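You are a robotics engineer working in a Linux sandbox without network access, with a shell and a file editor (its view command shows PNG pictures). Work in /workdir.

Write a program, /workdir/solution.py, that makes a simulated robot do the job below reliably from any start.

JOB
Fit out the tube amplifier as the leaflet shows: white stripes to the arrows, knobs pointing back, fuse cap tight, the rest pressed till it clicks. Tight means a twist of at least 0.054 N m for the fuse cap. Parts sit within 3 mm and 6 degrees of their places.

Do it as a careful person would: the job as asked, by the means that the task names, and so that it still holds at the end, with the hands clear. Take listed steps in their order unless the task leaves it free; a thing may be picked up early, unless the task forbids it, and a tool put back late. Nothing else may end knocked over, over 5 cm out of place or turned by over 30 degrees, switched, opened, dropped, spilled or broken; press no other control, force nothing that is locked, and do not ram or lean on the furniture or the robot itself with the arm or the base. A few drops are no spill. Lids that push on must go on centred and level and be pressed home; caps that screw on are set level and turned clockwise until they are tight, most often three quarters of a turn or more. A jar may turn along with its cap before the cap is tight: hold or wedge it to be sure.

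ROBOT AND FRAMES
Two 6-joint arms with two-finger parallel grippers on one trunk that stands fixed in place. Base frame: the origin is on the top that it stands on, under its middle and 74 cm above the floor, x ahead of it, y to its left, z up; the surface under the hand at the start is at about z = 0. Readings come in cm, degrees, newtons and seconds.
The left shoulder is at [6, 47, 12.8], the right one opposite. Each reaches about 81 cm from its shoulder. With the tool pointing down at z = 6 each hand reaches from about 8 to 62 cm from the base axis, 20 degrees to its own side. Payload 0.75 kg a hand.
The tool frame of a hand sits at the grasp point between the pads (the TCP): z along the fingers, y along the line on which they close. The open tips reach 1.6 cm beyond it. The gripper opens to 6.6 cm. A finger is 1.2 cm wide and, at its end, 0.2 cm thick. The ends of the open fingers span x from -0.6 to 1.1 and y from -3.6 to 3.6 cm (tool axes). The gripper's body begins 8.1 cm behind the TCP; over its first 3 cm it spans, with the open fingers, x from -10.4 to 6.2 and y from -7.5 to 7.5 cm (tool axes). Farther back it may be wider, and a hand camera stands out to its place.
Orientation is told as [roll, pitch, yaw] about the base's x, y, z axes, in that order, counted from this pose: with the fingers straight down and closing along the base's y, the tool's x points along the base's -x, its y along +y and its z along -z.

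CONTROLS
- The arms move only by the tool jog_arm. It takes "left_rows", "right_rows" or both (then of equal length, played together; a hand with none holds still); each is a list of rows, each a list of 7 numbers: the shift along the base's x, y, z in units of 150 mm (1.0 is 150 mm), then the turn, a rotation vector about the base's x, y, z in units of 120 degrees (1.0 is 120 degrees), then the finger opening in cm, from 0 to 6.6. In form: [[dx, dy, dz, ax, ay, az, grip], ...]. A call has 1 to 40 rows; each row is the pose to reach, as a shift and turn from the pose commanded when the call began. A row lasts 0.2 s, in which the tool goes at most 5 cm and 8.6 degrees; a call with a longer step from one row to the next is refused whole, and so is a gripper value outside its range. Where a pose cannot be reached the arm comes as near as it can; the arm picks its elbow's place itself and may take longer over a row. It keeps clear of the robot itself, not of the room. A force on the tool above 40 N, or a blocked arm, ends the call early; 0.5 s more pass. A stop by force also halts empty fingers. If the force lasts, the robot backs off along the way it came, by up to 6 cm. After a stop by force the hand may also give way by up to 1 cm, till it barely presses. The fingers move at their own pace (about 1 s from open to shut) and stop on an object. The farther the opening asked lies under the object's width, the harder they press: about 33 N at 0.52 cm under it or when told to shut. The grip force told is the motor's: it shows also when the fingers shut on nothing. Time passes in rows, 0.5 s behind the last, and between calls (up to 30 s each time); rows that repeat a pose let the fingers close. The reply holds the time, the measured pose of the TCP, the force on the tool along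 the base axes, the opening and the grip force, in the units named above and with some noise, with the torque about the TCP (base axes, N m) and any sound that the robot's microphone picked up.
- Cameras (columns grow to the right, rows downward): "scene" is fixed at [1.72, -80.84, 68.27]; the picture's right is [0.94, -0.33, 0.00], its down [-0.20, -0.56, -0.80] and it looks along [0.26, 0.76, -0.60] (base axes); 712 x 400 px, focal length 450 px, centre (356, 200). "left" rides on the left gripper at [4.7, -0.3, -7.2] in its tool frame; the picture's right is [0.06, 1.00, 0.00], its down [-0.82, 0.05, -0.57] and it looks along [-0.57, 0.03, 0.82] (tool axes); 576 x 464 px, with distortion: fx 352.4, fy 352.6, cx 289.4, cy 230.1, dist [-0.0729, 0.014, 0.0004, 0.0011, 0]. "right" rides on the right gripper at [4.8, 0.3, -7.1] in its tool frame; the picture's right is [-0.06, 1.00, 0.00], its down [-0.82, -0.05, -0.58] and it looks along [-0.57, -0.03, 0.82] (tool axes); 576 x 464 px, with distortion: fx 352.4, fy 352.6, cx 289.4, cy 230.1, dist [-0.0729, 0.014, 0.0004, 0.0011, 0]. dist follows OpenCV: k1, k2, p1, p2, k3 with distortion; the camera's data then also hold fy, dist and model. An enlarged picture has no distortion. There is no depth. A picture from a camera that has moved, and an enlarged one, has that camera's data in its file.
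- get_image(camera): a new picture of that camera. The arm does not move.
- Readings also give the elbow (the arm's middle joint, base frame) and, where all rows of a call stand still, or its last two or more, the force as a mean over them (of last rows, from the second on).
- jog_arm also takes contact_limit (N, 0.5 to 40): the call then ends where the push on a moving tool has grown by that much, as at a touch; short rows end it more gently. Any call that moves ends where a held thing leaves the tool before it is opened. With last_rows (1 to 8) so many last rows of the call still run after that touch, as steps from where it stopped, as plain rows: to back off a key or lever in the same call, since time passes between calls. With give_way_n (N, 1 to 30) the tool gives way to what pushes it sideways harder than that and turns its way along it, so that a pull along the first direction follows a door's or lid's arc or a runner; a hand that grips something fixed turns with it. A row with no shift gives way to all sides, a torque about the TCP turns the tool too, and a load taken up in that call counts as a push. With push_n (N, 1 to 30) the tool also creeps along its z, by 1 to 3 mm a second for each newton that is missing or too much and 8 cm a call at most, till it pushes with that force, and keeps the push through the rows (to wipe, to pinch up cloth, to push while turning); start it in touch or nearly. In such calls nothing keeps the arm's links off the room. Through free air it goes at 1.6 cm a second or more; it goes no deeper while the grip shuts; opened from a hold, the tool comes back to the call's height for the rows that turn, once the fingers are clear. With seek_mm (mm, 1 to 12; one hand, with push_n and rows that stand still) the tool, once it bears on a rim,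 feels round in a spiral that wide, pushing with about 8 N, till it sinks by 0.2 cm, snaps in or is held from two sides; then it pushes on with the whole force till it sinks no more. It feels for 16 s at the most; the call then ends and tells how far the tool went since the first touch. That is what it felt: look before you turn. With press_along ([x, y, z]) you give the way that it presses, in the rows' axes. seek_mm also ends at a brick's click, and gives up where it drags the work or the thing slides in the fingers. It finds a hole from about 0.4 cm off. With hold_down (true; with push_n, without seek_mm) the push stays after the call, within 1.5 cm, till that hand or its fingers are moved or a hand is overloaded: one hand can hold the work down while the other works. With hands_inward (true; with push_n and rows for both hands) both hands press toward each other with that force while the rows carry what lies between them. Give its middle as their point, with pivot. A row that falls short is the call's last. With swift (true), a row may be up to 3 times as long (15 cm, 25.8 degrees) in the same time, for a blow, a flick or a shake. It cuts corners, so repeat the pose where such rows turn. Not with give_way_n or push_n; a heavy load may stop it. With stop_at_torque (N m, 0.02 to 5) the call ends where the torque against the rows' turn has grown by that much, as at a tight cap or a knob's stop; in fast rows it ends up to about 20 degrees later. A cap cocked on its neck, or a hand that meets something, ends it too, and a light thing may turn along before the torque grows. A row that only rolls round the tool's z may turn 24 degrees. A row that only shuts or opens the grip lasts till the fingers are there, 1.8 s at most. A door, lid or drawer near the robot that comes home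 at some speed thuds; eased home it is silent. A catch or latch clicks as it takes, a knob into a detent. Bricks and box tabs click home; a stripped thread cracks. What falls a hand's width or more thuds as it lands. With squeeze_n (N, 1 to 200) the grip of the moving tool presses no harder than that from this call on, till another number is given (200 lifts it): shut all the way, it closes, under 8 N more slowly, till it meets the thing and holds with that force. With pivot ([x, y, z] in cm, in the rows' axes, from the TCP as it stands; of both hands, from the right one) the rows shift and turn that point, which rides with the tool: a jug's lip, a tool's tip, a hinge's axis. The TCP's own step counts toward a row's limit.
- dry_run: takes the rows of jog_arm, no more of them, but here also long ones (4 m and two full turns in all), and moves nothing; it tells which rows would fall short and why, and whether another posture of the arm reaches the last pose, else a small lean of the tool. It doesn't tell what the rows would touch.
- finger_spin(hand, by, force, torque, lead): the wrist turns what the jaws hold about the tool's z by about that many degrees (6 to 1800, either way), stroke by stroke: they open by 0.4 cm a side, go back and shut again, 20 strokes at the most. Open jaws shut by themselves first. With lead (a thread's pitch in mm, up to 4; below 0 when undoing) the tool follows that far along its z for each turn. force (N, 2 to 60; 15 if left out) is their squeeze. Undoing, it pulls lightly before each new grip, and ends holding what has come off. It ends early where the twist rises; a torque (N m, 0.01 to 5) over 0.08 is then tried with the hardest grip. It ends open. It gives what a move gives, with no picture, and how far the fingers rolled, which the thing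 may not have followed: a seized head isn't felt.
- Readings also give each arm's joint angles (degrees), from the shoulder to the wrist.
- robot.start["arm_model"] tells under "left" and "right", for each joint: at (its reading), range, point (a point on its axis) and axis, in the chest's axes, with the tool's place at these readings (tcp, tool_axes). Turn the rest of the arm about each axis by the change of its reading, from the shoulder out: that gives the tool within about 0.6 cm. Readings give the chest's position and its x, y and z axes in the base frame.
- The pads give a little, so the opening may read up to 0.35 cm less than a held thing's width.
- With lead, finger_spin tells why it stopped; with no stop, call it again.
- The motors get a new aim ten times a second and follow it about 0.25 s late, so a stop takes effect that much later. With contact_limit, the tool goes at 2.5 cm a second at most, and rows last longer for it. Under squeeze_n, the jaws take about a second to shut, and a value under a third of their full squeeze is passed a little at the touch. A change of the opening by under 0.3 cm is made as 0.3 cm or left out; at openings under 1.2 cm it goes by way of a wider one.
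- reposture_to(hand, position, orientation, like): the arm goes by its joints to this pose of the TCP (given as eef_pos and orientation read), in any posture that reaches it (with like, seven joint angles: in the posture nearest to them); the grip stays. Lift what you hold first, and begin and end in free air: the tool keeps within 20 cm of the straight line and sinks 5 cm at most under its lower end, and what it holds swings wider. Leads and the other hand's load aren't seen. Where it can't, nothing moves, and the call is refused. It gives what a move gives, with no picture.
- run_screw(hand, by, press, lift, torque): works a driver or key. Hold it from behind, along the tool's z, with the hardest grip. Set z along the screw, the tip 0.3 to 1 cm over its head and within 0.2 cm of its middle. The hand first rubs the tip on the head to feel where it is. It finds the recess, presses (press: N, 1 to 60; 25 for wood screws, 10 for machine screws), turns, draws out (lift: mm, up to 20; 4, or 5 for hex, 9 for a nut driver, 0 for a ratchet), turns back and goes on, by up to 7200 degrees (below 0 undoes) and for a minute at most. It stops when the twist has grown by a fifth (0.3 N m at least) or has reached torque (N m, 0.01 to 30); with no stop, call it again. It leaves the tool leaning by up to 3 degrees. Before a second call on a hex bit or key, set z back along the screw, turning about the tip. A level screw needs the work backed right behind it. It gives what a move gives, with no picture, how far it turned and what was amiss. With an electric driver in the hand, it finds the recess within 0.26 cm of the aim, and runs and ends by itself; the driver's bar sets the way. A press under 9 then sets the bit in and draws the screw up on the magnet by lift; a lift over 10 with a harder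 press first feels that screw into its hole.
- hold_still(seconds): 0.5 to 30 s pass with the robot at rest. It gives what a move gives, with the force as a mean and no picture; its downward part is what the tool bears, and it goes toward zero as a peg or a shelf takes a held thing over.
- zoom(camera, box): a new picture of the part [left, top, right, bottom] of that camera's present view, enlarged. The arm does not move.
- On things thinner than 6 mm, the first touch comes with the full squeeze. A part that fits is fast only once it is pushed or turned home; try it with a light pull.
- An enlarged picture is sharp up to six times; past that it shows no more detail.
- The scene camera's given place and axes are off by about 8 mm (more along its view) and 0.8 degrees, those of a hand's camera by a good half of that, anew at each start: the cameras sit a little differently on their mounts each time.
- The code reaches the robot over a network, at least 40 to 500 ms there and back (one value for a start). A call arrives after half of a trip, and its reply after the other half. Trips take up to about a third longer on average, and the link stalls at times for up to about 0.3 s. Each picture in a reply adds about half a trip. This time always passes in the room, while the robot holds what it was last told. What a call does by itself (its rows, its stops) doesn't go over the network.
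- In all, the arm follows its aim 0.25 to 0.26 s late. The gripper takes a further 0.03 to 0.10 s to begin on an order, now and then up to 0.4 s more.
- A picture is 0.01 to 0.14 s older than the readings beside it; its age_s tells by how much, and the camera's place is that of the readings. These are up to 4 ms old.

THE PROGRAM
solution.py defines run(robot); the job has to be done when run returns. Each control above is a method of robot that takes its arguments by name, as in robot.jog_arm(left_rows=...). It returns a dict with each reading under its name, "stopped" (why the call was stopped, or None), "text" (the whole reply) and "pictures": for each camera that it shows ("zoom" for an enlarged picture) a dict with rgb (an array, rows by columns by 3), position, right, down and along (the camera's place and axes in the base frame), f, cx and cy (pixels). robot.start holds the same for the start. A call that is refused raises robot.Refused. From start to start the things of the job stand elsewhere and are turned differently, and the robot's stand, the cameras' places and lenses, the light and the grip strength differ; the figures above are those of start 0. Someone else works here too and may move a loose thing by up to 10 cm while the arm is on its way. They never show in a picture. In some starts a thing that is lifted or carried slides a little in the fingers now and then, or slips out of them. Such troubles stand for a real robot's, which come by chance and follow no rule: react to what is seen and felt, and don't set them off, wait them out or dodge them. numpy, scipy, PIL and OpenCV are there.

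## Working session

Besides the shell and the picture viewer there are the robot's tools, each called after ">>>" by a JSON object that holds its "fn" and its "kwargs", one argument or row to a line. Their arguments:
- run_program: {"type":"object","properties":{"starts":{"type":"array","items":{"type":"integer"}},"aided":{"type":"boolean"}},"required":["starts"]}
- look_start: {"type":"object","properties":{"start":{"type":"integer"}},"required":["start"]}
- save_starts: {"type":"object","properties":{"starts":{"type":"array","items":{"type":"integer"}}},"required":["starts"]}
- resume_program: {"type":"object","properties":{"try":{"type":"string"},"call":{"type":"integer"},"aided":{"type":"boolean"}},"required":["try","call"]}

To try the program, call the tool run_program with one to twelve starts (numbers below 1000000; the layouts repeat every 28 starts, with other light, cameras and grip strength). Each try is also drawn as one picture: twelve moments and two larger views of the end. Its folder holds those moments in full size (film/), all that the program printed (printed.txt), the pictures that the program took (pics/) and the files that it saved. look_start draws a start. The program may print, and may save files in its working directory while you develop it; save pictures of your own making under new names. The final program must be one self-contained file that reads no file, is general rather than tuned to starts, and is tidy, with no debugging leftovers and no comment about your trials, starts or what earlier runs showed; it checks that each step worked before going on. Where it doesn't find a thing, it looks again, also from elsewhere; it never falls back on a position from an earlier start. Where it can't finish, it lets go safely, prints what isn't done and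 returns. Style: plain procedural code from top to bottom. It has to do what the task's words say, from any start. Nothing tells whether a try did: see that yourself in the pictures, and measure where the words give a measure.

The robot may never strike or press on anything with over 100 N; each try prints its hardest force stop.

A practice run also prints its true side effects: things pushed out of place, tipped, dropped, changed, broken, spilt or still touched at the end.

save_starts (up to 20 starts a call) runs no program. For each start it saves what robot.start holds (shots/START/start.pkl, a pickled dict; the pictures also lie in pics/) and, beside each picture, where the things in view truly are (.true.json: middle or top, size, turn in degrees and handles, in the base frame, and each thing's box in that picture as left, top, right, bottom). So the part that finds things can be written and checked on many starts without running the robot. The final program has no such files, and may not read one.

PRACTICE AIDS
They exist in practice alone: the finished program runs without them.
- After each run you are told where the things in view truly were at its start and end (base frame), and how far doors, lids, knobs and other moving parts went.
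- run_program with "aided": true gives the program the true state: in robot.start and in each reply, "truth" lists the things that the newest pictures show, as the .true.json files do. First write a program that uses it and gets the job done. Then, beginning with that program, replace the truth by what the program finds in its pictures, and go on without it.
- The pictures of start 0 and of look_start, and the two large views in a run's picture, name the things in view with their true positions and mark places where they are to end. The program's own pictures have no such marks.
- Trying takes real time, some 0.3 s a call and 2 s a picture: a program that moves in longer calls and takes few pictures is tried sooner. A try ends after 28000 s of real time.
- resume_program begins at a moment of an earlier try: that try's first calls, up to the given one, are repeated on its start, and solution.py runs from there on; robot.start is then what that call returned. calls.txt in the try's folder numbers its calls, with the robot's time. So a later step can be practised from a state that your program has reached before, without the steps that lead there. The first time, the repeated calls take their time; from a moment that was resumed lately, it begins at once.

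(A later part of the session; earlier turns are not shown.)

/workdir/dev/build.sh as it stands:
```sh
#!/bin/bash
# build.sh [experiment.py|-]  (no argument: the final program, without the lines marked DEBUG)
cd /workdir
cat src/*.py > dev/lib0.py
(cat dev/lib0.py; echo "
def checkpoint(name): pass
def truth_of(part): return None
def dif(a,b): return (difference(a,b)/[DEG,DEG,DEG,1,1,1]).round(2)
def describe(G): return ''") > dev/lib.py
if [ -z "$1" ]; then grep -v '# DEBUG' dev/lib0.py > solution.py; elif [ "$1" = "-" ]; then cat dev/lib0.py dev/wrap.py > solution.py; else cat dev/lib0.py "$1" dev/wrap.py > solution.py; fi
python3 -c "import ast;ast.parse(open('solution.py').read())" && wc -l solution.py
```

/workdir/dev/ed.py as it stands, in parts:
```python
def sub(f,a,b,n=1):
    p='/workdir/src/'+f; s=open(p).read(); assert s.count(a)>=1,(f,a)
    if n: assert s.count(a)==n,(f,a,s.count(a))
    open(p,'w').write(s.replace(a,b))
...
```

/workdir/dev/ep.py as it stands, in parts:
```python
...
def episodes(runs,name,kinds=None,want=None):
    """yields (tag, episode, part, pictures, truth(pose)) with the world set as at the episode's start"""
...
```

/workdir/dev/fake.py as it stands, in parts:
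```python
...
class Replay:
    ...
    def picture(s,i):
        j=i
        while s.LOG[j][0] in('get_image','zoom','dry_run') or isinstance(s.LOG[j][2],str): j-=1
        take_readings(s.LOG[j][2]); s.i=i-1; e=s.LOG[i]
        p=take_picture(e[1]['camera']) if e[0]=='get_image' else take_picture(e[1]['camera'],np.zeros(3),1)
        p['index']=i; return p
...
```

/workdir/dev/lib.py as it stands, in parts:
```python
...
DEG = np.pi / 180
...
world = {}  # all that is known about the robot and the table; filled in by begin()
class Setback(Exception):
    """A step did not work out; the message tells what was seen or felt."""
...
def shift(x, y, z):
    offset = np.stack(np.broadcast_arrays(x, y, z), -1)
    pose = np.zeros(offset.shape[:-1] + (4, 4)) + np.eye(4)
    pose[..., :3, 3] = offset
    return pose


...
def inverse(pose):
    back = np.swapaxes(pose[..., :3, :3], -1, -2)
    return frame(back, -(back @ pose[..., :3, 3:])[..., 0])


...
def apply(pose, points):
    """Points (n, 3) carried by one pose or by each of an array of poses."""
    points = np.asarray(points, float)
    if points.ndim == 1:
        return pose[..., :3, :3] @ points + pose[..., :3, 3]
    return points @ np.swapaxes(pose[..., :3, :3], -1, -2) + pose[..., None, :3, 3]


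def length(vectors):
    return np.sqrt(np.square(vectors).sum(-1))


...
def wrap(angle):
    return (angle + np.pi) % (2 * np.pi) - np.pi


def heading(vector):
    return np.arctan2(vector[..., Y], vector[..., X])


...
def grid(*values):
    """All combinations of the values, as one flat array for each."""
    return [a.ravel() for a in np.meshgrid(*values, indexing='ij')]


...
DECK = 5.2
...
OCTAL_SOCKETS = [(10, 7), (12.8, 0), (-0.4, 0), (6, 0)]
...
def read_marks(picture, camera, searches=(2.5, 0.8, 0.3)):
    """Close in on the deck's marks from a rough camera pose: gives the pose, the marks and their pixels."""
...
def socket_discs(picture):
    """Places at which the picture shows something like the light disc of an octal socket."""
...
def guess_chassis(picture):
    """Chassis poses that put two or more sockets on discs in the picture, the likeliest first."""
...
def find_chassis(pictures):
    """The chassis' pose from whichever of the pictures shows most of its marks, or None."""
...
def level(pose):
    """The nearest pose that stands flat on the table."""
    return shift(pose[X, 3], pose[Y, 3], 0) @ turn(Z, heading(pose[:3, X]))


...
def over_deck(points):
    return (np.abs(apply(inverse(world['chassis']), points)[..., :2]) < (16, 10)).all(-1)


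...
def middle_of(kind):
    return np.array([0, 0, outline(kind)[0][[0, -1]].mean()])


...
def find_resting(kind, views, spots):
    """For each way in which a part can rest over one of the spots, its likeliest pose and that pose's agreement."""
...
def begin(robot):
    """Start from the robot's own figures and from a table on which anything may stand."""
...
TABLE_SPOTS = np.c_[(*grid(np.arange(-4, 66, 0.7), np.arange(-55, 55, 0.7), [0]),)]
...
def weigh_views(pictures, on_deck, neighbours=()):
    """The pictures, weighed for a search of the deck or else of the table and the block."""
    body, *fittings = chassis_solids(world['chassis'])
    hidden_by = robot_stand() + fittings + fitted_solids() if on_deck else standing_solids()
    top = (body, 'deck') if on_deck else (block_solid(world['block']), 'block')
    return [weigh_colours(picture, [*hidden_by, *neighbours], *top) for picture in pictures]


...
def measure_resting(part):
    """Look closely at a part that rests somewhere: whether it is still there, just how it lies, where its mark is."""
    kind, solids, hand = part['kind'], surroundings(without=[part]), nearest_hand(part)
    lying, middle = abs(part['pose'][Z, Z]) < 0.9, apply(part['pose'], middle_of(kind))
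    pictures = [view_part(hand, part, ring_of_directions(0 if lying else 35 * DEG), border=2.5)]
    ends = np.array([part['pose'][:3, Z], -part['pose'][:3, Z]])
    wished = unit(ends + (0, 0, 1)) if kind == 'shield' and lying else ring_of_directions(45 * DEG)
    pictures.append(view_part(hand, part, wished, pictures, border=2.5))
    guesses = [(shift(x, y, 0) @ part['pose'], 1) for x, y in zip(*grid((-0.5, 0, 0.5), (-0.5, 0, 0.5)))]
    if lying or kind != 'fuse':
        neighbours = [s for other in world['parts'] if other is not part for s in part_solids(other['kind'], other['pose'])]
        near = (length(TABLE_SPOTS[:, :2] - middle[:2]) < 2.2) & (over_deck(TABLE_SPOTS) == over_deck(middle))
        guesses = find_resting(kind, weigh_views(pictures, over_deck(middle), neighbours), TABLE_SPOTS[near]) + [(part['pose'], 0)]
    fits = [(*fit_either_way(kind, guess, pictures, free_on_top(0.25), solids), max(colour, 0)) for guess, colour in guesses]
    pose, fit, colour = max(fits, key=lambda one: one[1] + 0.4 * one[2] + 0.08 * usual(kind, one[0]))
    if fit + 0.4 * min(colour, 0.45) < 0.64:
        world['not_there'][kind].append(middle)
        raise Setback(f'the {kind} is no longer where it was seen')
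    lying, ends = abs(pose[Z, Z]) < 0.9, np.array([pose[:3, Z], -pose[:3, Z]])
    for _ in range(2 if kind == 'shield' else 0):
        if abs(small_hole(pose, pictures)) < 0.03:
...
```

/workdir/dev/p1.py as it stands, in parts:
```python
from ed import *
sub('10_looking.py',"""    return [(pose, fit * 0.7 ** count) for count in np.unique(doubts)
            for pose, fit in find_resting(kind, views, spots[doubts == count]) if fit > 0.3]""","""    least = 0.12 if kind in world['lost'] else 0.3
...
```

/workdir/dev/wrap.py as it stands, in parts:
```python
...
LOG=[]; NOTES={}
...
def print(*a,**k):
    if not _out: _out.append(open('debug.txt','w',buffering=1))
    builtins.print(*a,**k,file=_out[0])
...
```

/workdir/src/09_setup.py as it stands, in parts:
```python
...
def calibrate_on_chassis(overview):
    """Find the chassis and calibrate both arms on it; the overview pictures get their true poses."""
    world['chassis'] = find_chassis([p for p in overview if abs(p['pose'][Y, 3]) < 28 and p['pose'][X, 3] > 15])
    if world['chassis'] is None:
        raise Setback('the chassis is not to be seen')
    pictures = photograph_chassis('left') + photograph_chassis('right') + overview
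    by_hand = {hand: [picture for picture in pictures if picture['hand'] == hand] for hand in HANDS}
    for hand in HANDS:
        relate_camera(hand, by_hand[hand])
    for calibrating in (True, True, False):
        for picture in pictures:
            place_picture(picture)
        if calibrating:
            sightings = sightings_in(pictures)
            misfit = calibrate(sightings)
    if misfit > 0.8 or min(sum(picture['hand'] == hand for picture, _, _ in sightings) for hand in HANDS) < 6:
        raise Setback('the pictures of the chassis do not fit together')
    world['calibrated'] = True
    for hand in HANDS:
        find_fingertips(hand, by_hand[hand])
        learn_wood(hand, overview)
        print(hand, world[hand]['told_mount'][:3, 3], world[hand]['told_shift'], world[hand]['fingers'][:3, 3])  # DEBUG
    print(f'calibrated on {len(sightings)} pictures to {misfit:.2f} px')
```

```bash
cd /workdir; grep -l "chassis is not to be seen" runs/0[34]*/debug.txt; grep -c "getting ready:" runs/04*/debug.txt | grep -v ":0"; grep -n "DROP cap " -A45 runs/048_start21/debug.txt | cut -c1-170; cat dev/t86.py; cat dev/fake.py | head -60
```

```text
runs/041_start97/debug.txt
runs/048_start13/debug.txt
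runs/041_start97/debug.txt:1
runs/048_start13/debug.txt:3
228:DROP cap deck [ 32.7  -12.35  14.34]
229-cap: dropped
230-== cap 1
231-  chassis [12, 11, 14, 13] [ 0.    0.    0.01 -0.    0.01  0.  ]
232-  rest fit 0.75 [ 0.08  0.09 -0.03] t89 y125
233-  pick right h2.2/t150/a180 1.2 7.7
234-  relook 0.79 [ 0.03  0.   -0.12]
235-cap: there is no place to set the cap down
236-== cap 2
237-  chassis [12, 8] [0.   0.   0.07 0.   0.02 0.  ]
238-cap: there is no place to set the cap down
239-== cap 3
240-  chassis [12, 8] [ 0.    0.   -0.06  0.   -0.02  0.  ]
241-cap: there is no place to set the cap down
242-== cap 4
243-  chassis [12, 8] [ 0.    0.    0.01 -0.01 -0.    0.  ]
244-cap: there is no place to set the cap down
245-== cap 5
246-  chassis [12, 8] [ 0.    0.    0.    0.   -0.01  0.  ]
247-cap: there is no place to set the cap down
248-GAVE UP cap
249-== down 0
250-down: there is no place to set the cap down
251-== down 1
252-down: there is no place to set the cap down
253-== down 2
254-down: there is no place to set the cap down
255-== down 3
256-down: there is no place to set the cap down
257-== down 4
258-down: there is no place to set the cap down
259-== down 5
260-down: there is no place to set the cap down
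261-checkpoint job10 call 1692
262-== jewel 0
263-jewel: there is no place to set the cap down
264-== jewel 1
265-  chassis [12, 8] [ 0.    0.    0.05 -0.01  0.02  0.  ]
266-jewel: there is no place to set the cap down
267-== jewel 2
268-  chassis [12, 8] [ 0.    0.   -0.04  0.02 -0.01  0.  ]
269-jewel: there is no place to set the cap down
270-== jewel 3
271-  chassis [12, 8] [ 0.    0.    0.   -0.02  0.01  0.  ]
272-jewel: there is no place to set the cap down
273-== jewel 4
from ep import *
import lib
from t61 import judge
fr=lib.find_resting; S={}
def spy(kind,views,spots):
    f=fr(kind,views,spots); S.setdefault(kind,[]).append(round(float(max([s for p,s in f],default=0)),2)); return f
lib.find_resting=spy
for tag,e,part,P,truth in episodes(sys.argv[1],'survey',want=lambda e:e['call']<100 or len(sys.argv)>2):
    S.clear()
    try: survey(P); judge(e,tag+' '+' '.join(f'{k[:3]}{min(v)}' for k,v in S.items()))
    except Setback as x: print(tag,x)
"""offline robots: Ideal (kinematics only) and Replay (recorded replies)"""
import pickle, cv2, glob, numpy as np, sys, time
sys.path.insert(0,'/workdir/dev')
import lib
from lib import *
np.set_printoptions(precision=2,suppress=True,linewidth=190)
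def load(run):
    LOG,W,N=pickle.load(open(run+'/log.pkl','rb')); return LOG,W,N
def rgbs(run):
    return sorted(f for f in glob.glob(run+'/pics/*.png') if not f.split('/')[-1].startswith('000_'))
def picfiles(run,LOG):
    F=sorted(rgbs(run),key=lambda f:int(f.split('/')[-1].split('_')[0])); I=[i for i,e in enumerate(LOG) if e[0] in('get_image','zoom') and isinstance(e[2],dict)]
    return dict(zip(I,F[len(F)-len(I):]))
class Refused(Exception): pass
class Replay:
    Refused=Refused
    def __init__(s,run):
        s.LOG,s.W,s.N=load(run); s.i=0; s.F=picfiles(run,s.LOG); s.start=s.LOG[0][2]
        for c,p in s.start.get('pictures',{}).items():
            f=glob.glob(f'{run}/pics/000_{c}.png'); p['rgb']=cv2.imread(f[0])[:,:,::-1].copy() if f else np.zeros((464,576,3),np.uint8)
    def reply(s,i):
        r=s.LOG[i][2]
        if i in s.F: r=dict(r,pictures={c:dict(p,rgb=cv2.imread(s.F[i])[:,:,::-1].copy()) for c,p in r['pictures'].items()})
        return r
    def __getattr__(s,name):
        def call(**kw):
            s.i+=1
            if s.i>=len(s.LOG) or s.LOG[s.i][0]!=name: raise SystemExit(f'replay diverges at {s.i}: {name}')
            if isinstance(s.LOG[s.i][2],str): raise Refused(s.LOG[s.i][2])
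            return s.reply(s.i)
        return call
    def restore(s):
        """calibrated world as at the end of the run"""
        begin(s)
        for k,v in s.W.items():
            if k in HANDS: world[k].update({a:b for a,b in v.items() if a!='lens'})
            else: world[k]=v
    def picture(s,i):
        j=i
        while s.LOG[j][0] in('get_image','zoom','dry_run') or isinstance(s.LOG[j][2],str): j-=1
        take_readings(s.LOG[j][2]); s.i=i-1; e=s.LOG[i]
        p=take_picture(e[1]['camera']) if e[0]=='get_image' else take_picture(e[1]['camera'],np.zeros(3),1)
        p['index']=i; return p
class Ideal:
    Refused=Refused
    def __init__(s,n=0):
        s.start=pickle.load(open(f'/workdir/shots/{n}/start.pkl','rb')); s.state=dict(s.start); s.calls=0; s.rows=0
    def jog_arm(s,**kw):
        s.calls+=1
        for h in HANDS:
            rows=kw.get(h+'_rows')
            if not rows: continue
            R=np.array([[0]*7]+rows); s.rows+=len(rows); assert len(rows)<=40
            rot=Rotation.from_rotvec(R[:,3:6]*120*DEG)
            assert length(np.diff(R[:,:3],axis=0)).max()*15<=5 and (rot[1:]*rot[:-1].inv()).magnitude().max()<8.6*DEG,'step too long'
            T=links(h,world[h]['q'])[2]; T=frame(rot[-1].as_matrix()@T[:3,:3],T[:3,3]+R[-1,:3]*15)
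            q=joints_for(h,T)[0]; q7=np.insert(q*JOINT_SIGN[h]/DEG,2,0)
            s.state.update({h+'_joint angles':q7,h+'_eef_pos':T[:3,3],h+'_orientation':Rotation.from_matrix((T@FINGERS_DOWN)[:3,:3]).as_euler('xyz',degrees=True),h+'_width':R[-1,6]})
        return dict(s.state,stopped=None)
    def get_image(s,camera):
```

```bash
cd /workdir/dev; cat > t98.py <<'E'
import sys,time
from fake import *
import lib
run=f'/workdir/runs/{sys.argv[1]}'
R=Replay(run); begin(R)
idx=[i for i in sorted(R.F) if R.LOG[i][0]=='get_image'][:16]
P=[R.picture(i) for i in idx]
ims=[]
W=R.W['chassis']; print('true',W[:2,3],heading(W[:3,0])/DEG)
for p in P:
    use=abs(p['pose'][Y,3])<28 and p['pose'][X,3]>15
    d=socket_discs(p); S=apply(W,np.c_[np.array(OCTAL_SOCKETS),np.zeros(4)])[:,:2]
    g=guess_chassis(p)
    res=[read_marks(p,inverse(x)@p['pose']) for x in g[:4]]
    print(p['index'],p['hand'],p['pose'][:3,3].round(),use,'discs',[round(float(length(x-S).min()),1) for x in d],'guess',[(round(float(length((x-W)[:2,3])),1),round(float(wrap(heading(x[:3,0])-heading(W[:3,0]))/DEG))) for x in g[:4]],[None if r is None else len(r[1]) for r in res])
    if use: ims.append(p['rgb'])
while len(ims)%3: ims.append(0*ims[0])
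cv2.imwrite('../view/a.png',np.vstack([np.hstack(ims[i:i+3]) for i in range(0,len(ims),3)])[:,:,::-1])
E
rm -f ../view/a.png; OMP_NUM_THREADS=1 python3 t98.py 048_start13
```

```text
true [17.95 -7.68] -93.76740119360215
6 left [24. 42. 37.] False discs [] guess [] []
8 left [46. 36. 37.] False discs [] guess [] []
10 left [46. 10. 37.] True discs [] guess [] []
12 left [26. 20. 37.] True discs [] guess [] []
14 left [26.  2. 37.] True discs [1.7] guess [] []
16 left [ 6.  4. 37.] False discs [2.2] guess [] []
18 left [12. 18. 36.] False discs [] guess [] []
20 left [21. 28. 37.] True discs [] guess [] []
23 right [ 24. -42.  37.] False discs [] guess [] []
25 right [ 46. -36.  37.] False discs [] guess [] []
27 right [ 46. -10.  37.] True discs [] guess [] []
29 right [ 26. -20.  37.] True discs [0.3, 0.5, 0.6] guess [(0.5, -2), (0.6, -2), (0.5, -1), (23.5, 178)] [7, 7, 7, None]
31 right [26. -2. 37.] True discs [0.8] guess [] []
33 right [ 6. -4. 37.] False discs [0.7, 0.8, 1.1, 9.3] guess [(0.7, -2), (0.7, -2), (0.7, -2), (5.9, 178)] [17, 17, 17, None]
35 right [  8. -22.  37.] False discs [0.1, 0.4, 0.3] guess [(0.2, -2), (0.1, -2), (0.1, -1), (24.0, 178)] [7, 7, 7, None]
37 right [ 16. -32.  37.] False discs [0.4, 0.5, 0.4] guess [(0.7, -2), (0.7, -1), (0.7, -2), (23.7, 178)] [5, 5, 5, None]
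```

View /workdir/view/a.png

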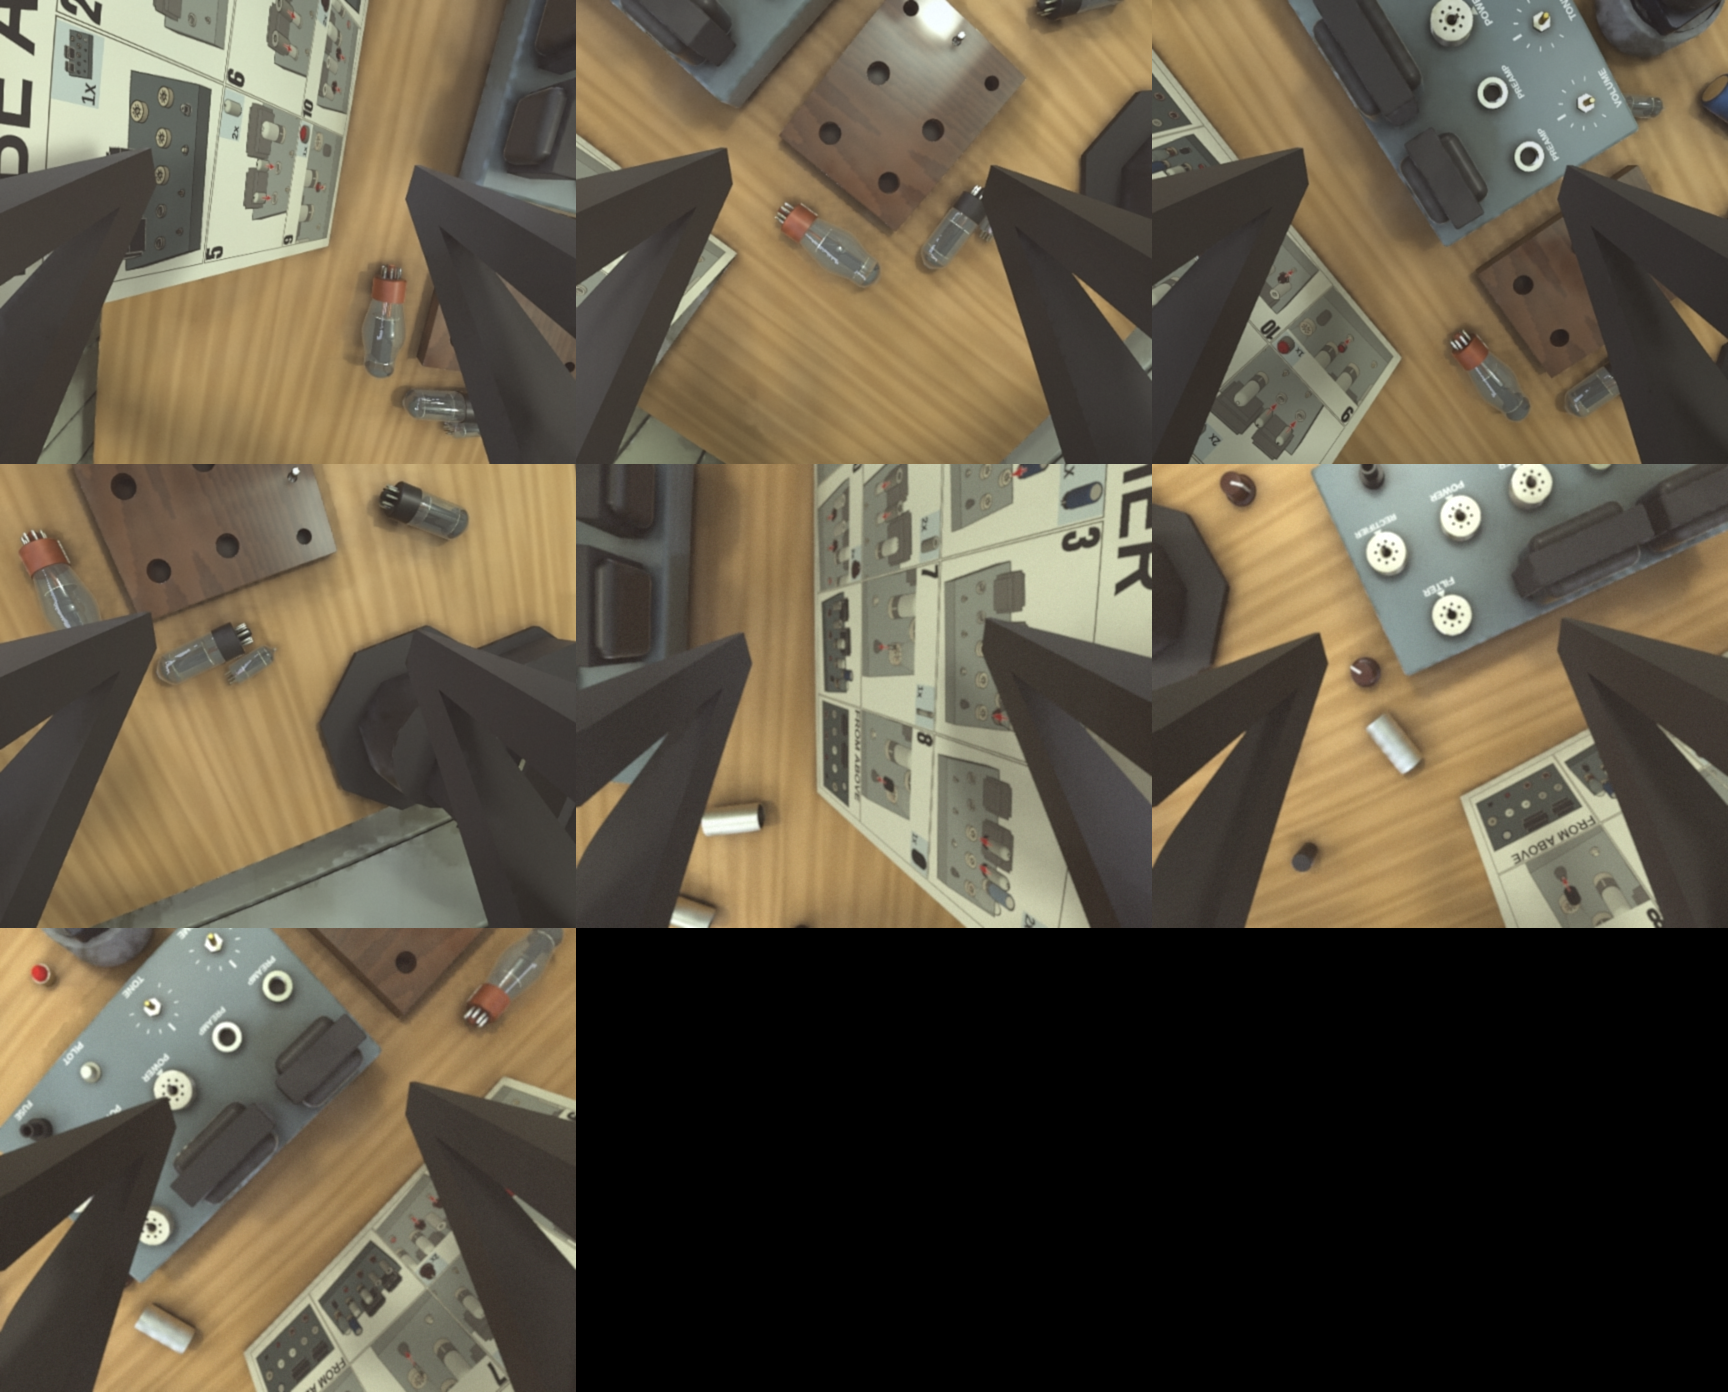

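```bash
cd /workdir/dev; cat > t99.py <<'E'
import sys,time
from fake import *
import lib
out=[]
for run in sorted(glob.glob(f'/workdir/runs/{sys.argv[1]}')):
    try: R=Replay(run); begin(R)
    except Exception as x: print(run,x); continue
    idx=[i for i in sorted(R.F) if R.LOG[i][0]=='get_image'][:16]
    P=[R.picture(i) for i in idx]
    W=R.W['chassis']; t=time.time(); counts=[]; bad=0
    for p in P:
        for g in guess_chassis(p)[:4]:
            f=read_marks(p,inverse(g)@p['pose'])
            if f is not None:
                C=level(p['pose']@inverse(f[0])@shift(0,0,DECK)); e=length((C-W)[:2,3])+abs(wrap(heading(C[:3,0])-heading(W[:3,0])))*20
                if e<6: counts.append((len(f[1]),p['index'],round(float(e),1)))
                else: bad=max(bad,len(f[1]))
    per={}
    for n,i,e in counts: per[i]=max(per.get(i,(0,0)),(n,e))
    best=sorted(per.values(),reverse=True)[:3]
    print(run.split('/')[-1],best,'bad',bad,'%.0fs'%(time.time()-t))
E
(OMP_NUM_THREADS=1 timeout 570 python3 t99.py "04[1-3]_*" > /tmp/o1.txt &  OMP_NUM_THREADS=1 timeout 570 python3 t99.py "04[4-6]_*" > /tmp/o2.txt; wait); cat /tmp/o1.txt /tmp/o2.txt
```

```text
041_start109 [(19, 1.8), (13, 1.8), (12, 3.3)] bad 0 2s
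041_start85 [(18, 1.5), (16, 1.6), (9, 1.1)] bad 0 2s
041_start89 [(20, 1.9), (17, 2.0), (16, 1.7)] bad 0 2s
041_start91 [(19, 1.4), (18, 1.1), (17, 1.7)] bad 0 2s
041_start92 [(16, 2.0), (15, 2.0), (14, 2.1)] bad 0 2s
041_start93 [(17, 2.4), (13, 1.5), (11, 2.3)] bad 0 2s
041_start94 [(20, 1.6), (19, 1.6), (14, 1.7)] bad 0 2s
041_start97 [(16, 1.4), (7, 1.0), (7, 1.0)] bad 0 2s
041_start99 [(19, 1.4), (17, 3.5), (17, 1.2)] bad 0 3s
042_start101 [(20, 3.1), (17, 3.4), (16, 1.7)] bad 0 2s
042_start102 [(18, 4.0), (17, 3.0), (16, 1.0)] bad 0 2s
042_start104 [(18, 1.3), (18, 1.3), (16, 2.0)] bad 0 2s
042_start105 [(19, 3.6), (14, 2.7), (12, 2.6)] bad 0 2s
042_start107 [(18, 2.1), (18, 1.8), (17, 2.2)] bad 0 2s
042_start108 [(20, 0.7), (18, 2.9), (15, 2.0)] bad 0 2s
042_start110 [(17, 0.7), (14, 1.1), (10, 1.3)] bad 0 2s
042_start111 [(16, 1.8), (12, 1.1), (7, 1.9)] bad 0 2s
042_start121 [(17, 2.0), (13, 1.7), (12, 2.0)] bad 0 2s
043_start108 [(20, 0.7), (18, 2.9), (15, 2.0)] bad 0 2s
043_start110 [(17, 0.7), (10, 1.2), (9, 1.3)] bad 0 2s
044_start102 [(19, 4.0), (17, 3.0), (16, 1.0)] bad 0 2s
044_start107 [(18, 2.1), (18, 1.8), (17, 2.1)] bad 0 2s
044_start110 [(17, 0.7), (14, 1.2), (10, 1.3)] bad 0 2s
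044_start121 [(17, 2.1), (13, 1.8), (12, 1.9)] bad 0 2s
045_start140 [(19, 2.0), (18, 1.9), (15, 1.5)] bad 0 2s
045_start142 [(19, 1.0), (18, 1.2), (16, 2.5)] bad 0 2s
045_start143 [(17, 2.5), (9, 2.8), (9, 1.8)] bad 0 2s
045_start144 [(20, 2.8), (18, 1.9), (15, 1.5)] bad 0 2s
045_start146 [(19, 1.4), (17, 1.7), (17, 1.7)] bad 0 3s
045_start148 [(17, 2.0), (14, 2.1), (12, 1.7)] bad 0 2s
045_start151 [(19, 1.4), (19, 0.7), (17, 1.8)] bad 4 2s
045_start152 [(19, 1.3), (18, 1.8), (18, 1.3)] bad 4 3s
045_start156 [(19, 2.8), (19, 2.4), (18, 2.8)] bad 4 3s
046_start159 [(20, 2.4), (17, 1.8), (11, 1.3)] bad 0 2s
046_start160 [(17, 1.9), (17, 1.0), (15, 0.9)] bad 0 2s
046_start162 [(19, 1.6), (19, 1.5), (12, 1.1)] bad 0 3s
046_start163 [(19, 2.7), (18, 2.3), (18, 2.2)] bad 0 3s
046_start164 [(20, 1.2), (17, 1.4), (14, 2.1)] bad 4 3s
046_start166 [(18, 1.2), (14, 1.1), (10, 2.0)] bad 0 2s
046_start174 [(18, 2.1), (17, 1.4), (17, 0.9)] bad 0 3s
046_start177 [(17, 2.6), (15, 2.7), (12, 1.7)] bad 0 2s
046_start179 [(20, 0.9), (19, 1.2), (19, 1.2)] bad 0 2s
```

```bash
cd /workdir/dev; python3 - <<'E'
from ed import *
sub('09_setup.py',"find_chassis([p for p in overview if abs(p['pose'][Y, 3]) < 28 and p['pose'][X, 3] > 15])","find_chassis(overview)",1)
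E
cat ed.py; for s in 1 4 13 3 7 0 2 21; do echo "--- $s"; grep -n "DROP fuse" -A22 ../runs/048_start$s/debug.txt | grep -v "chassis \[" | grep -v "^[0-9]*-==" | cut -c1-110 | head -11; done
```

```text
def sub(f,a,b,n=1):
    p='/workdir/src/'+f; s=open(p).read(); assert s.count(a)>=1,(f,a)
    if n: assert s.count(a)==n,(f,a,s.count(a))
    open(p,'w').write(s.replace(a,b))
def redef(f,name,new):
    """replace a top-level function"""
    import re
    p='/workdir/src/'+f; s=open(p).read(); a=s.index('def '+name+'('); m=re.search(r'\n\n\n(?=\S)|\n*\Z',s[a:]); b=a+m.start()
    open(p,'w').write(s[:a]+new.strip('\n')+s[b:] if new.strip() else s[:a]+s[b:].lstrip('\n'))
--- 1
197:DROP fuse  [16.5  16.69  5.98]
198-fuse: dropped
201-  rest fit 0.53 [0.73 0.02 1.64] t0 y-68
202-  pick right h3.1/t30/a30 1.2 2.6
203-  relook 0.43 [-0.12  0.16  0.  ]
204-fuse: the fingers shut to 0.0 cm, which is not the fuse
207-  rest fit 0.48 [2.6  0.48 0.31] t90 y-38
208-  pick right h3.1/t30/a225 1.2 2.7
209-  relook 0.43 [-0.09  0.03  0.  ]
210-fuse: the fingers shut to 0.0 cm, which is not the fuse
213-  rest fit 0.5 [2.6  0.49 0.29] t90 y-38
--- 4
185:DROP fuse  [23.72 23.38  5.89]
186-fuse: dropped
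189-  rest fit 0.49 [ 1.58 -0.78  1.57] t0 y-97
190-  pick left h3.1/t30/a240 1.2 1.9
191-  relook 0.74 [ 0.14  0.46 -0.01]
192-fuse: the fingers shut to 0.0 cm, which is not the fuse
195-  rest fit 0.52 [ 1.53 -0.92  1.6 ] t0 y-96
196-  pick left h3.1/t30/a105 1.2 2.0
197-  relook 0.74 [-0.05 -0.17  0.  ]
198-fuse: the fingers shut to 0.0 cm, which is not the fuse
201-  rest fit 0.53 [1.67 1.89 0.28] t90 y-11
--- 13
181:DROP fuse  [12.99 18.44  5.72]
182-fuse: dropped
185-  rest fit 0.51 [ 1.76 -0.91  1.61] t0 y-91
186-  pick left h3.1/t30/a180 1.2 2.6
187-  relook 0.41 [ 0.3  -0.03 -0.03]
188-fuse: the fingers shut to 0.0 cm, which is not the fuse
191-  rest fit 0.56 [-1.06 -1.12  0.28] t90 y-57
192-  pick left h3.1/t30/a345 1.2 2.5
193-  relook 0.48 [-0.23  0.04 -0.04]
194-fuse: the fingers shut to 0.0 cm, which is not the fuse
197-  rest fit 0.55 [-0.95 -1.04  0.36] t90 y-57
--- 3
183:DROP fuse  [28.03 18.68  5.87]
184-fuse: dropped
187-  rest fit 0.47 [ 1.85 -0.88  1.61] t0 y-89
188-  pick left h3.1/t15/a210 1.2 1.4
189-  relook 0.39 [0.07 0.01 0.  ]
190-fuse: the fuse is not where it was
193-  rest fit 0.49 [ 1.78 -0.89  1.63] t0 y-89
194-  pick left h3.1/t15/a105 1.2 1.4
195-  relook 0.83 [ 0.05 -0.03  0.01]
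196-fuse: the fingers shut to 0.0 cm, which is not the fuse
199-  rest fit 0.48 [ 1.89 -0.88  1.59] t0 y-90
--- 7
212:DROP fuse  [29.05 17.3   6.32]
213-fuse: dropped
216-fuse: the fuse is no longer where it was seen
219-fuse: the fuse is no longer where it was seen
222-fuse: the fuse is no longer where it was seen
225-fuse: the fuse is no longer where it was seen
228-  rest fit 0.54 [0.65 0.27 1.62] t0 y-89
229-  pick right h3.1/t30/a75 1.2 2.7
230-  relook 0.4 [-0.15  0.01 -0.01]
231-fuse: the fuse is not where it was
232-GAVE UP fuse
--- 0
179:DROP fuse  [22.54 23.83  5.89]
180-fuse: dropped
183-  rest fit 0.59 [ 0.83 -0.29  1.61] t0 y-87
184-  pick left h3.0/t45/a0 1.2 2.9
185-  relook 0.8 [ 0.09 -0.29 -0.01]
186-  hover left 2.2 [-84.  40.  61.  27.  38. 142.]
187-  held 0.51 None [ 0.64  0.71  0.09 -0.16  0.35  0.08] [-0.08  0.06  1.47] t0 y31
188-checkpoint hover8 call 1157
189-   3.43:0(0.48) 
190-   2.21:1(0.14) 1.91:1 1.39:0(0.14) 
191-     dab [-0. -0.] [-0.12  0.07  1.39]
--- 2
191:DROP fuse  [26.07 17.06  6.03]
192-fuse: dropped
195-  rest fit 0.68 [0.14 0.13 1.61] t0 y-85
196-  pick right h3.1/t30/a225 1.2 2.6
197-  relook 0.84 [0.13 0.13 0.  ]
198-  hover right 1.3 [ 75.   3. 111. -30.  75. -65.]
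199-  held 0.49 None [-1.22 -1.34 -0.15 -0.05  0.06  0.31] [0.03 0.19 1.28] t0 y-166
200-checkpoint hover8 call 1349
201-   4.12:-1(0.15) 4.08:0 3.76:1 
202-   2.36:1 2.03:1 1.78:0 1.36:1 
203-     dab [-0. -0.] [-0.03  0.03  1.36]
--- 21
190:DROP fuse  [28.3  18.56  5.79]
191-fuse: dropped
194-  rest fit 0.51 [ 1.67 -0.75  1.63] t0 y-90
195-  pick right h3.0/t45/a90 1.2 3.3
196-  relook 0.33 [-0.06 -0.04 -0.01]
197-fuse: the fuse is not where it was
200-  rest fit 0.51 [ 1.75 -0.71  1.62] t0 y-90
201-  pick left h3.0/t45/a240 1.2 3.5
202-  relook 0.36 [-0.01  0.03 -0.02]
203-fuse: the fuse is not where it was
206-  rest fit 0.48 [ 2.64 -0.1   1.62] t0 y-90
```

```bash
cd /workdir/dev; for f in ../runs/04[1-6]_*/debug.txt; do grep -A3 "^== fuse 0" $f | grep -m1 "rest fit" | awk '{printf "%s ", $3}'; done; echo; cat ep.py; cat t58.py; cat t95.py
```

```text
0.82 0.81 0.8 0.77 0.81 0.79 0.82 0.81 0.82 0.79 0.78 0.82 0.82 0.86 0.83 0.82 0.76 0.85 0.83 0.8 0.78 0.81 0.85 0.79 0.8 0.87 0.74 0.81 0.81 0.8 0.81 0.82 0.82 0.8 0.82 0.79 
from data import *
import glob,copy
TRUE={'capacitor':'filter','rectifier':'brown','power':'black','preamp':'small','shield':'tube shield','cap':'fuse cap','jewel':'pilot','knob':'pointer','fuse':'glass fuse'}
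def episodes(runs,name,kinds=None,want=None):
    """yields (tag, episode, part, pictures, truth(pose)) with the world set as at the episode's start"""
    for run in sorted(f for p in runs.split() for f in glob.glob('/workdir/runs/'+p)):
        if not glob.glob(run+'/episodes.pkl'): continue
        r=Replay(run); ch=[t for e in r.LOG if isinstance(e[2],dict) for t in e[2].get('truth') or [] if 'chassis' in t['name']]
        for e in pickle.load(open(run+'/episodes.pkl','rb')):
            if e['name']!=name: continue
            W=copy.deepcopy(e['state'][0]); part=W['parts'][e['index'][0]] if e['index'] else None
            for p in W['parts']: p['job']=p['job'] and (p['job'][0],tuple(p['job'][1]),p['job'][2])
            if kinds and part['kind'] not in kinds or want and not want(e): continue
            world.clear(); world['back']=62; world.update(W); world.setdefault('lost',set()); world['not_there']=world['not_there'] if isinstance(world.get('not_there'),dict) else {k:[] for k in OUTLINES}; world.update(robot=r,marks=deck_marks(draw_deck()),passes={},grasps={})
            for h in HANDS: world[h]['lens']['rgb']=np.zeros((464,576,3),np.uint8)
            P=[dict(p,rgb=cv2.imread(r.F[p['call']])[:,:,::-1].copy()) for p in e['pictures']]
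            def truth(kind,pose):
                if not ch: return None
                M=world['chassis']@shift(-.1,.3,0)@inverse(shift(*ch[0]['centre'][:2],0)@turn(Z,ch[0]['yaw']*DEG)); mid=apply(pose,middle_of(kind))
                c=[t for x in r.LOG[e['call']+1:e['end']+1] if isinstance(x[2],dict) for t in x[2].get('truth') or [] if t['name'].startswith(TRUE[kind])]
                if not c: return None
                t=min(c,key=lambda t:length(apply(M,t['centre'])-mid)); ax=(M@turn(Z,t['yaw']*DEG)@turn(Y,t['tilt']*DEG))[:3,2]
                return (apply(M,t['centre'])-mid).round(2),t['tilt'],round(angle_between(ax,pose[:3,2])/DEG)
            yield run.split('/')[-1].replace('_start','/')+':'+str(e['call']),e,part,P,truth
from ep import *
import lib
for tag,e,part,P,truth in episodes(sys.argv[1],'measure_resting',sys.argv[2].split() or None):
    Q=list(P)
    def vp(*a,**k):
        if not Q: raise Setback('more pictures wanted')
        return Q.pop(0)
    lib.view_part=vp; lib.nearest_hand=lambda p:'left'; lib.print=lambda *a:out.append(a[1]); out=[]
    try: measure_resting(part); print(tag,part['kind'],out,truth(part['kind'],part['pose']))
    except Setback as x: print(tag,x)
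from ep import *
import lib,time
from t61 import judge
fr=lib.find_resting; S={}
def spy(kind,views,spots):
    f=fr(kind,views,spots); S.setdefault(kind+('D' if over_deck(spots).all() else ''),[]).append(round(float(max([s for p,s in f],default=0)),2)); return f
lib.find_resting=spy
for tag,e,part,P,truth in episodes(sys.argv[1],'survey',want=lambda e:e['call']>200):
    S.clear(); world['lost']=set(sys.argv[2].split() or OUTLINES); t=time.time()
    if len(sys.argv)>3: world['not_there']['fuse'].append(fuse_in_block()[0][:3,3])
    try: survey(P); judge(e,tag+' %.0fs '%(time.time()-t)+' '.join(f'{k[:3]+k[-1]*k.endswith("D")}{v}' for k,v in S.items()).replace(', ','/').replace('0.','.')+'\n    ')
    except Setback as x: print(tag,x)
```

```bash
cd /workdir/dev; python3 - <<'E'
from ed import *
sub('10_looking.py',"""    guesses = [(shift(x, y, 0) @ part['pose'], 1) for x, y in zip(*grid((-0.5, 0, 0.5), (-0.5, 0, 0.5)))]
    if lying or kind != 'fuse':
""","""    nearby = zip(*grid((-0.5, 0, 0.5), (-0.5, 0, 0.5))) if kind == 'fuse' else [(0, 0)]
    guesses = [(shift(x, y, 0) @ part['pose'], 0) for x, y in nearby]
    if kind != 'fuse' or kind in world['lost']:
""")
sub('10_looking.py',"""        guesses = find_resting(kind, weigh_views(pictures, over_deck(middle), neighbours), TABLE_SPOTS[near]) + [(part['pose'], 0)]""",
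"""        guesses += find_resting(kind, weigh_views(pictures, over_deck(middle), neighbours), TABLE_SPOTS[near])""")
E
./build.sh - ; cat > t100.py <<'E'
from ep import *
import lib
fe=lib.fit_either_way; fr=lib.find_resting
for tag,e,part,P,truth in episodes(sys.argv[1],'measure_resting',sys.argv[2].split() or None):
    Q=list(P); log=[]; cols=[]
    def vp(*a,**k):
        if not Q: raise Setback('more pictures wanted')
        return Q.pop(0)
    def spy(*a):
        r=fe(*a); log.append(r); return r
    def spy2(*a):
        r=fr(*a); cols.extend(round(float(c),2) for p,c in r); return r
    lib.view_part=vp; lib.nearest_hand=lambda p:'left'; lib.print=lambda *a:out.append(a[1]); out=[]; lib.fit_either_way=spy; lib.find_resting=spy2
    k=part['kind']
    try: measure_resting(part); res=f'OK {out} {truth(k,part["pose"])}'
    except Setback as x: res='no '+str(truth(k,part['pose']))
    n=len(log)-len(cols)
    print(tag,res,'| prior %.2f'%max(f for p,f in log[:n]),[(round(float(p[2,2]),1),round(float(apply(p,middle_of(k))[2]),1),round(float(f),2),c) for (p,f),c in zip(log[n:],cols)])
E
OMP_NUM_THREADS=1 python3 t100.py "048_*" fuse | sed 's/array//g' | cut -c1-190
```

```text
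2574 solution.py
048/0:1061 OK [np.float32(0.82)] (([0.2 , 0.05, 0.01]), 0, 1) | prior 0.82 [(0.0, 2.3, 0.41, -0.12), (1.0, 3.6, 0.47, -0.1)]
048/0:1127 no (([ 1.85, -0.72,  1.6 ]), 0, 0) | prior 0.59 [(-0.0, 2.3, 0.51, 0.08)]
048/1:1249 OK [np.float32(0.85)] (([0.01, 0.07, 0.07]), 0, 0) | prior 0.85 [(1.0, 3.5, 0.49, 0.08)]
048/1:1326 OK [np.float32(0.82)] (([0.08, 0.05, 0.04]), 0, 0) | prior 0.53 [(1.0, 3.6, 0.82, 0.35)]
048/1:1396 OK [np.float32(0.76)] (([0.06, 0.1 , 0.02]), 90, 90) | prior 0.49 [(-0.0, 2.3, 0.76, 0.52)]
048/1:1467 OK [np.float32(0.77)] (([0.08, 0.1 , 0.02]), 90, 90) | prior 0.50 [(-0.0, 2.3, 0.77, 0.54)]
048/1:1530 OK [np.float32(0.76)] (([0.05, 0.1 , 0.02]), 90, 90) | prior 0.52 [(-0.0, 2.3, 0.76, 0.54)]
048/1:1598 OK [np.float32(0.76)] (([0.03, 0.13, 0.01]), 90, 90) | prior 0.49 [(-0.0, 2.3, 0.76, 0.51)]
048/13:1104 OK [np.float32(0.85)] (([0.27, 0.2 , 0.04]), 0, 0) | prior 0.85 [(-0.0, 2.3, 0.4, 0.06)]
048/13:1173 OK [np.float32(0.81)] (([0.22, 0.16, 0.08]), 0, 0) | prior 0.52 [(1.0, 3.5, 0.81, 0.28)]
048/13:1243 OK [np.float32(0.75)] (([0.22, 0.23, 0.03]), 90, 91) | prior 0.52 [(0.0, 2.3, 0.75, 0.21), (1.0, 3.6, 0.46, 0.01)]
048/13:1312 OK [np.float32(0.75)] (([0.25, 0.18, 0.02]), 90, 88) | prior 0.53 [(0.0, 2.3, 0.75, 0.34), (1.0, 3.6, 0.46, 0.02)]
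048/13:1382 OK [np.float32(0.77)] (([0.23, 0.19, 0.05]), 90, 90) | prior 0.55 [(0.0, 2.2, 0.77, 0.36), (1.0, 3.6, 0.46, 0.02)]
048/13:1447 OK [np.float32(0.77)] (([0.23, 0.18, 0.03]), 90, 90) | prior 0.56 [(0.0, 2.3, 0.77, 0.24), (1.0, 3.6, 0.45, -0.0)]
048/2:1235 OK [np.float32(0.82)] (([0.15, 0.07, 0.05]), 0, 0) | prior 0.82 [(-0.0, 2.3, 0.43, 0.06)]
048/2:1317 no (([ 1.46, -0.72,  1.6 ]), 0, 0) | prior 0.51 [(-0.0, 2.3, 0.55, 0.09), (1.0, 3.5, 0.6, 0.08)]
048/21:1278 OK [np.float32(0.83)] (([0.05, 0.09, 0.06]), 0, 0) | prior 0.83 [(0.0, 2.3, 0.39, 0.08)]
048/21:1352 OK [np.float32(0.63)] (([0.  , 0.75, 0.02]), 0, 1) | prior 0.51 [(1.0, 3.6, 0.63, 0.06)]
048/21:1409 no (([ 1.95, -0.77,  1.6 ]), 0, 0) | prior 0.50 [(1.0, 3.6, 0.47, 0.04)]
048/21:1465 no (([ 1.96, -0.69,  1.6 ]), 0, 0) | prior 0.48 [(1.0, 3.6, 0.52, 0.03)]
048/21:1528 no (([ 1.76, -0.7 ,  1.6 ]), 0, 0) | prior 0.58 [(1.0, 3.6, 0.61, 0.04)]
048/3:1112 OK [np.float32(0.8)] (([-0.01, -0.16,  0.02]), 0, 1) | prior 0.80 []
048/3:1179 OK [np.float32(0.83)] (([-0.03, -0.12,  0.02]), 0, 0) | prior 0.47 [(1.0, 3.6, 0.83, 0.11)]
048/3:1234 OK [np.float32(0.58)] (([-0.14,  0.46,  0.03]), 0, 1) | prior 0.49 [(1.0, 3.6, 0.58, 0.24)]
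048/3:1300 OK [np.float32(0.58)] (([-0.08,  0.47,  0.03]), 0, 1) | prior 0.48 [(1.0, 3.6, 0.58, 0.22)]
048/3:1366 OK [np.float32(0.58)] (([-0.05,  0.5 ,  0.03]), 0, 0) | prior 0.48 [(1.0, 3.6, 0.58, 0.21)]
048/3:1420 OK [np.float32(0.6)] (([-0.02,  0.47,  0.02]), 0, 1) | prior 0.48 [(1.0, 3.6, 0.6, 0.19)]
048/4:1134 OK [np.float32(0.76)] (([0.11, 0.07, 0.11]), 0, 0) | prior 0.76 []
048/4:1203 no (([ 1.86, -1.02,  1.6 ]), 0, 0) | prior 0.50 []
048/4:1266 no (([ 1.85, -1.02,  1.6 ]), 0, 0) | prior 0.52 []
048/4:1330 OK [np.float32(0.76)] (([0.11, 0.03, 0.09]), 90, 90) | prior 0.53 [(0.0, 2.2, 0.76, 0.51)]
048/4:1391 OK [np.float32(0.75)] (([0.12, 0.05, 0.07]), 90, 90) | prior 0.54 [(0.0, 2.2, 0.75, 0.46)]
048/4:1454 OK [np.float32(0.75)] (([0.12, 0.03, 0.06]), 90, 90) | prior 0.53 [(0.0, 2.2, 0.75, 0.48)]
048/7:1543 OK [np.float32(0.81)] (([0.09, 0.03, 0.07]), 0, 1) | prior 0.81 [(0.0, 2.3, 0.39, 0.1), (1.0, 3.6, 0.51, -0.01)]
048/7:1617 no (([ 1.82, -0.74,  1.6 ]), 0, 0) | prior 0.40 [(1.0, 3.6, 0.42, 0.13)]
048/7:1669 no (([-5.88, 23.8 , -1.91]), 0, 90) | prior 0.26 []
048/7:1724 OK [np.float32(0.6)] (([-0.03,  0.38, -0.02]), 0, 0) | prior 0.45 [(1.0, 3.6, 0.6, 0.2)]
048/7:1776 no (([-5.26, 13.41, -1.91]), 0, 90) | prior 0.30 []
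048/7:1828 OK [np.float32(0.81)] (([0.05, 0.03, 0.07]), 0, 0) | prior 0.40 [(1.0, 3.5, 0.81, 0.15)]
```

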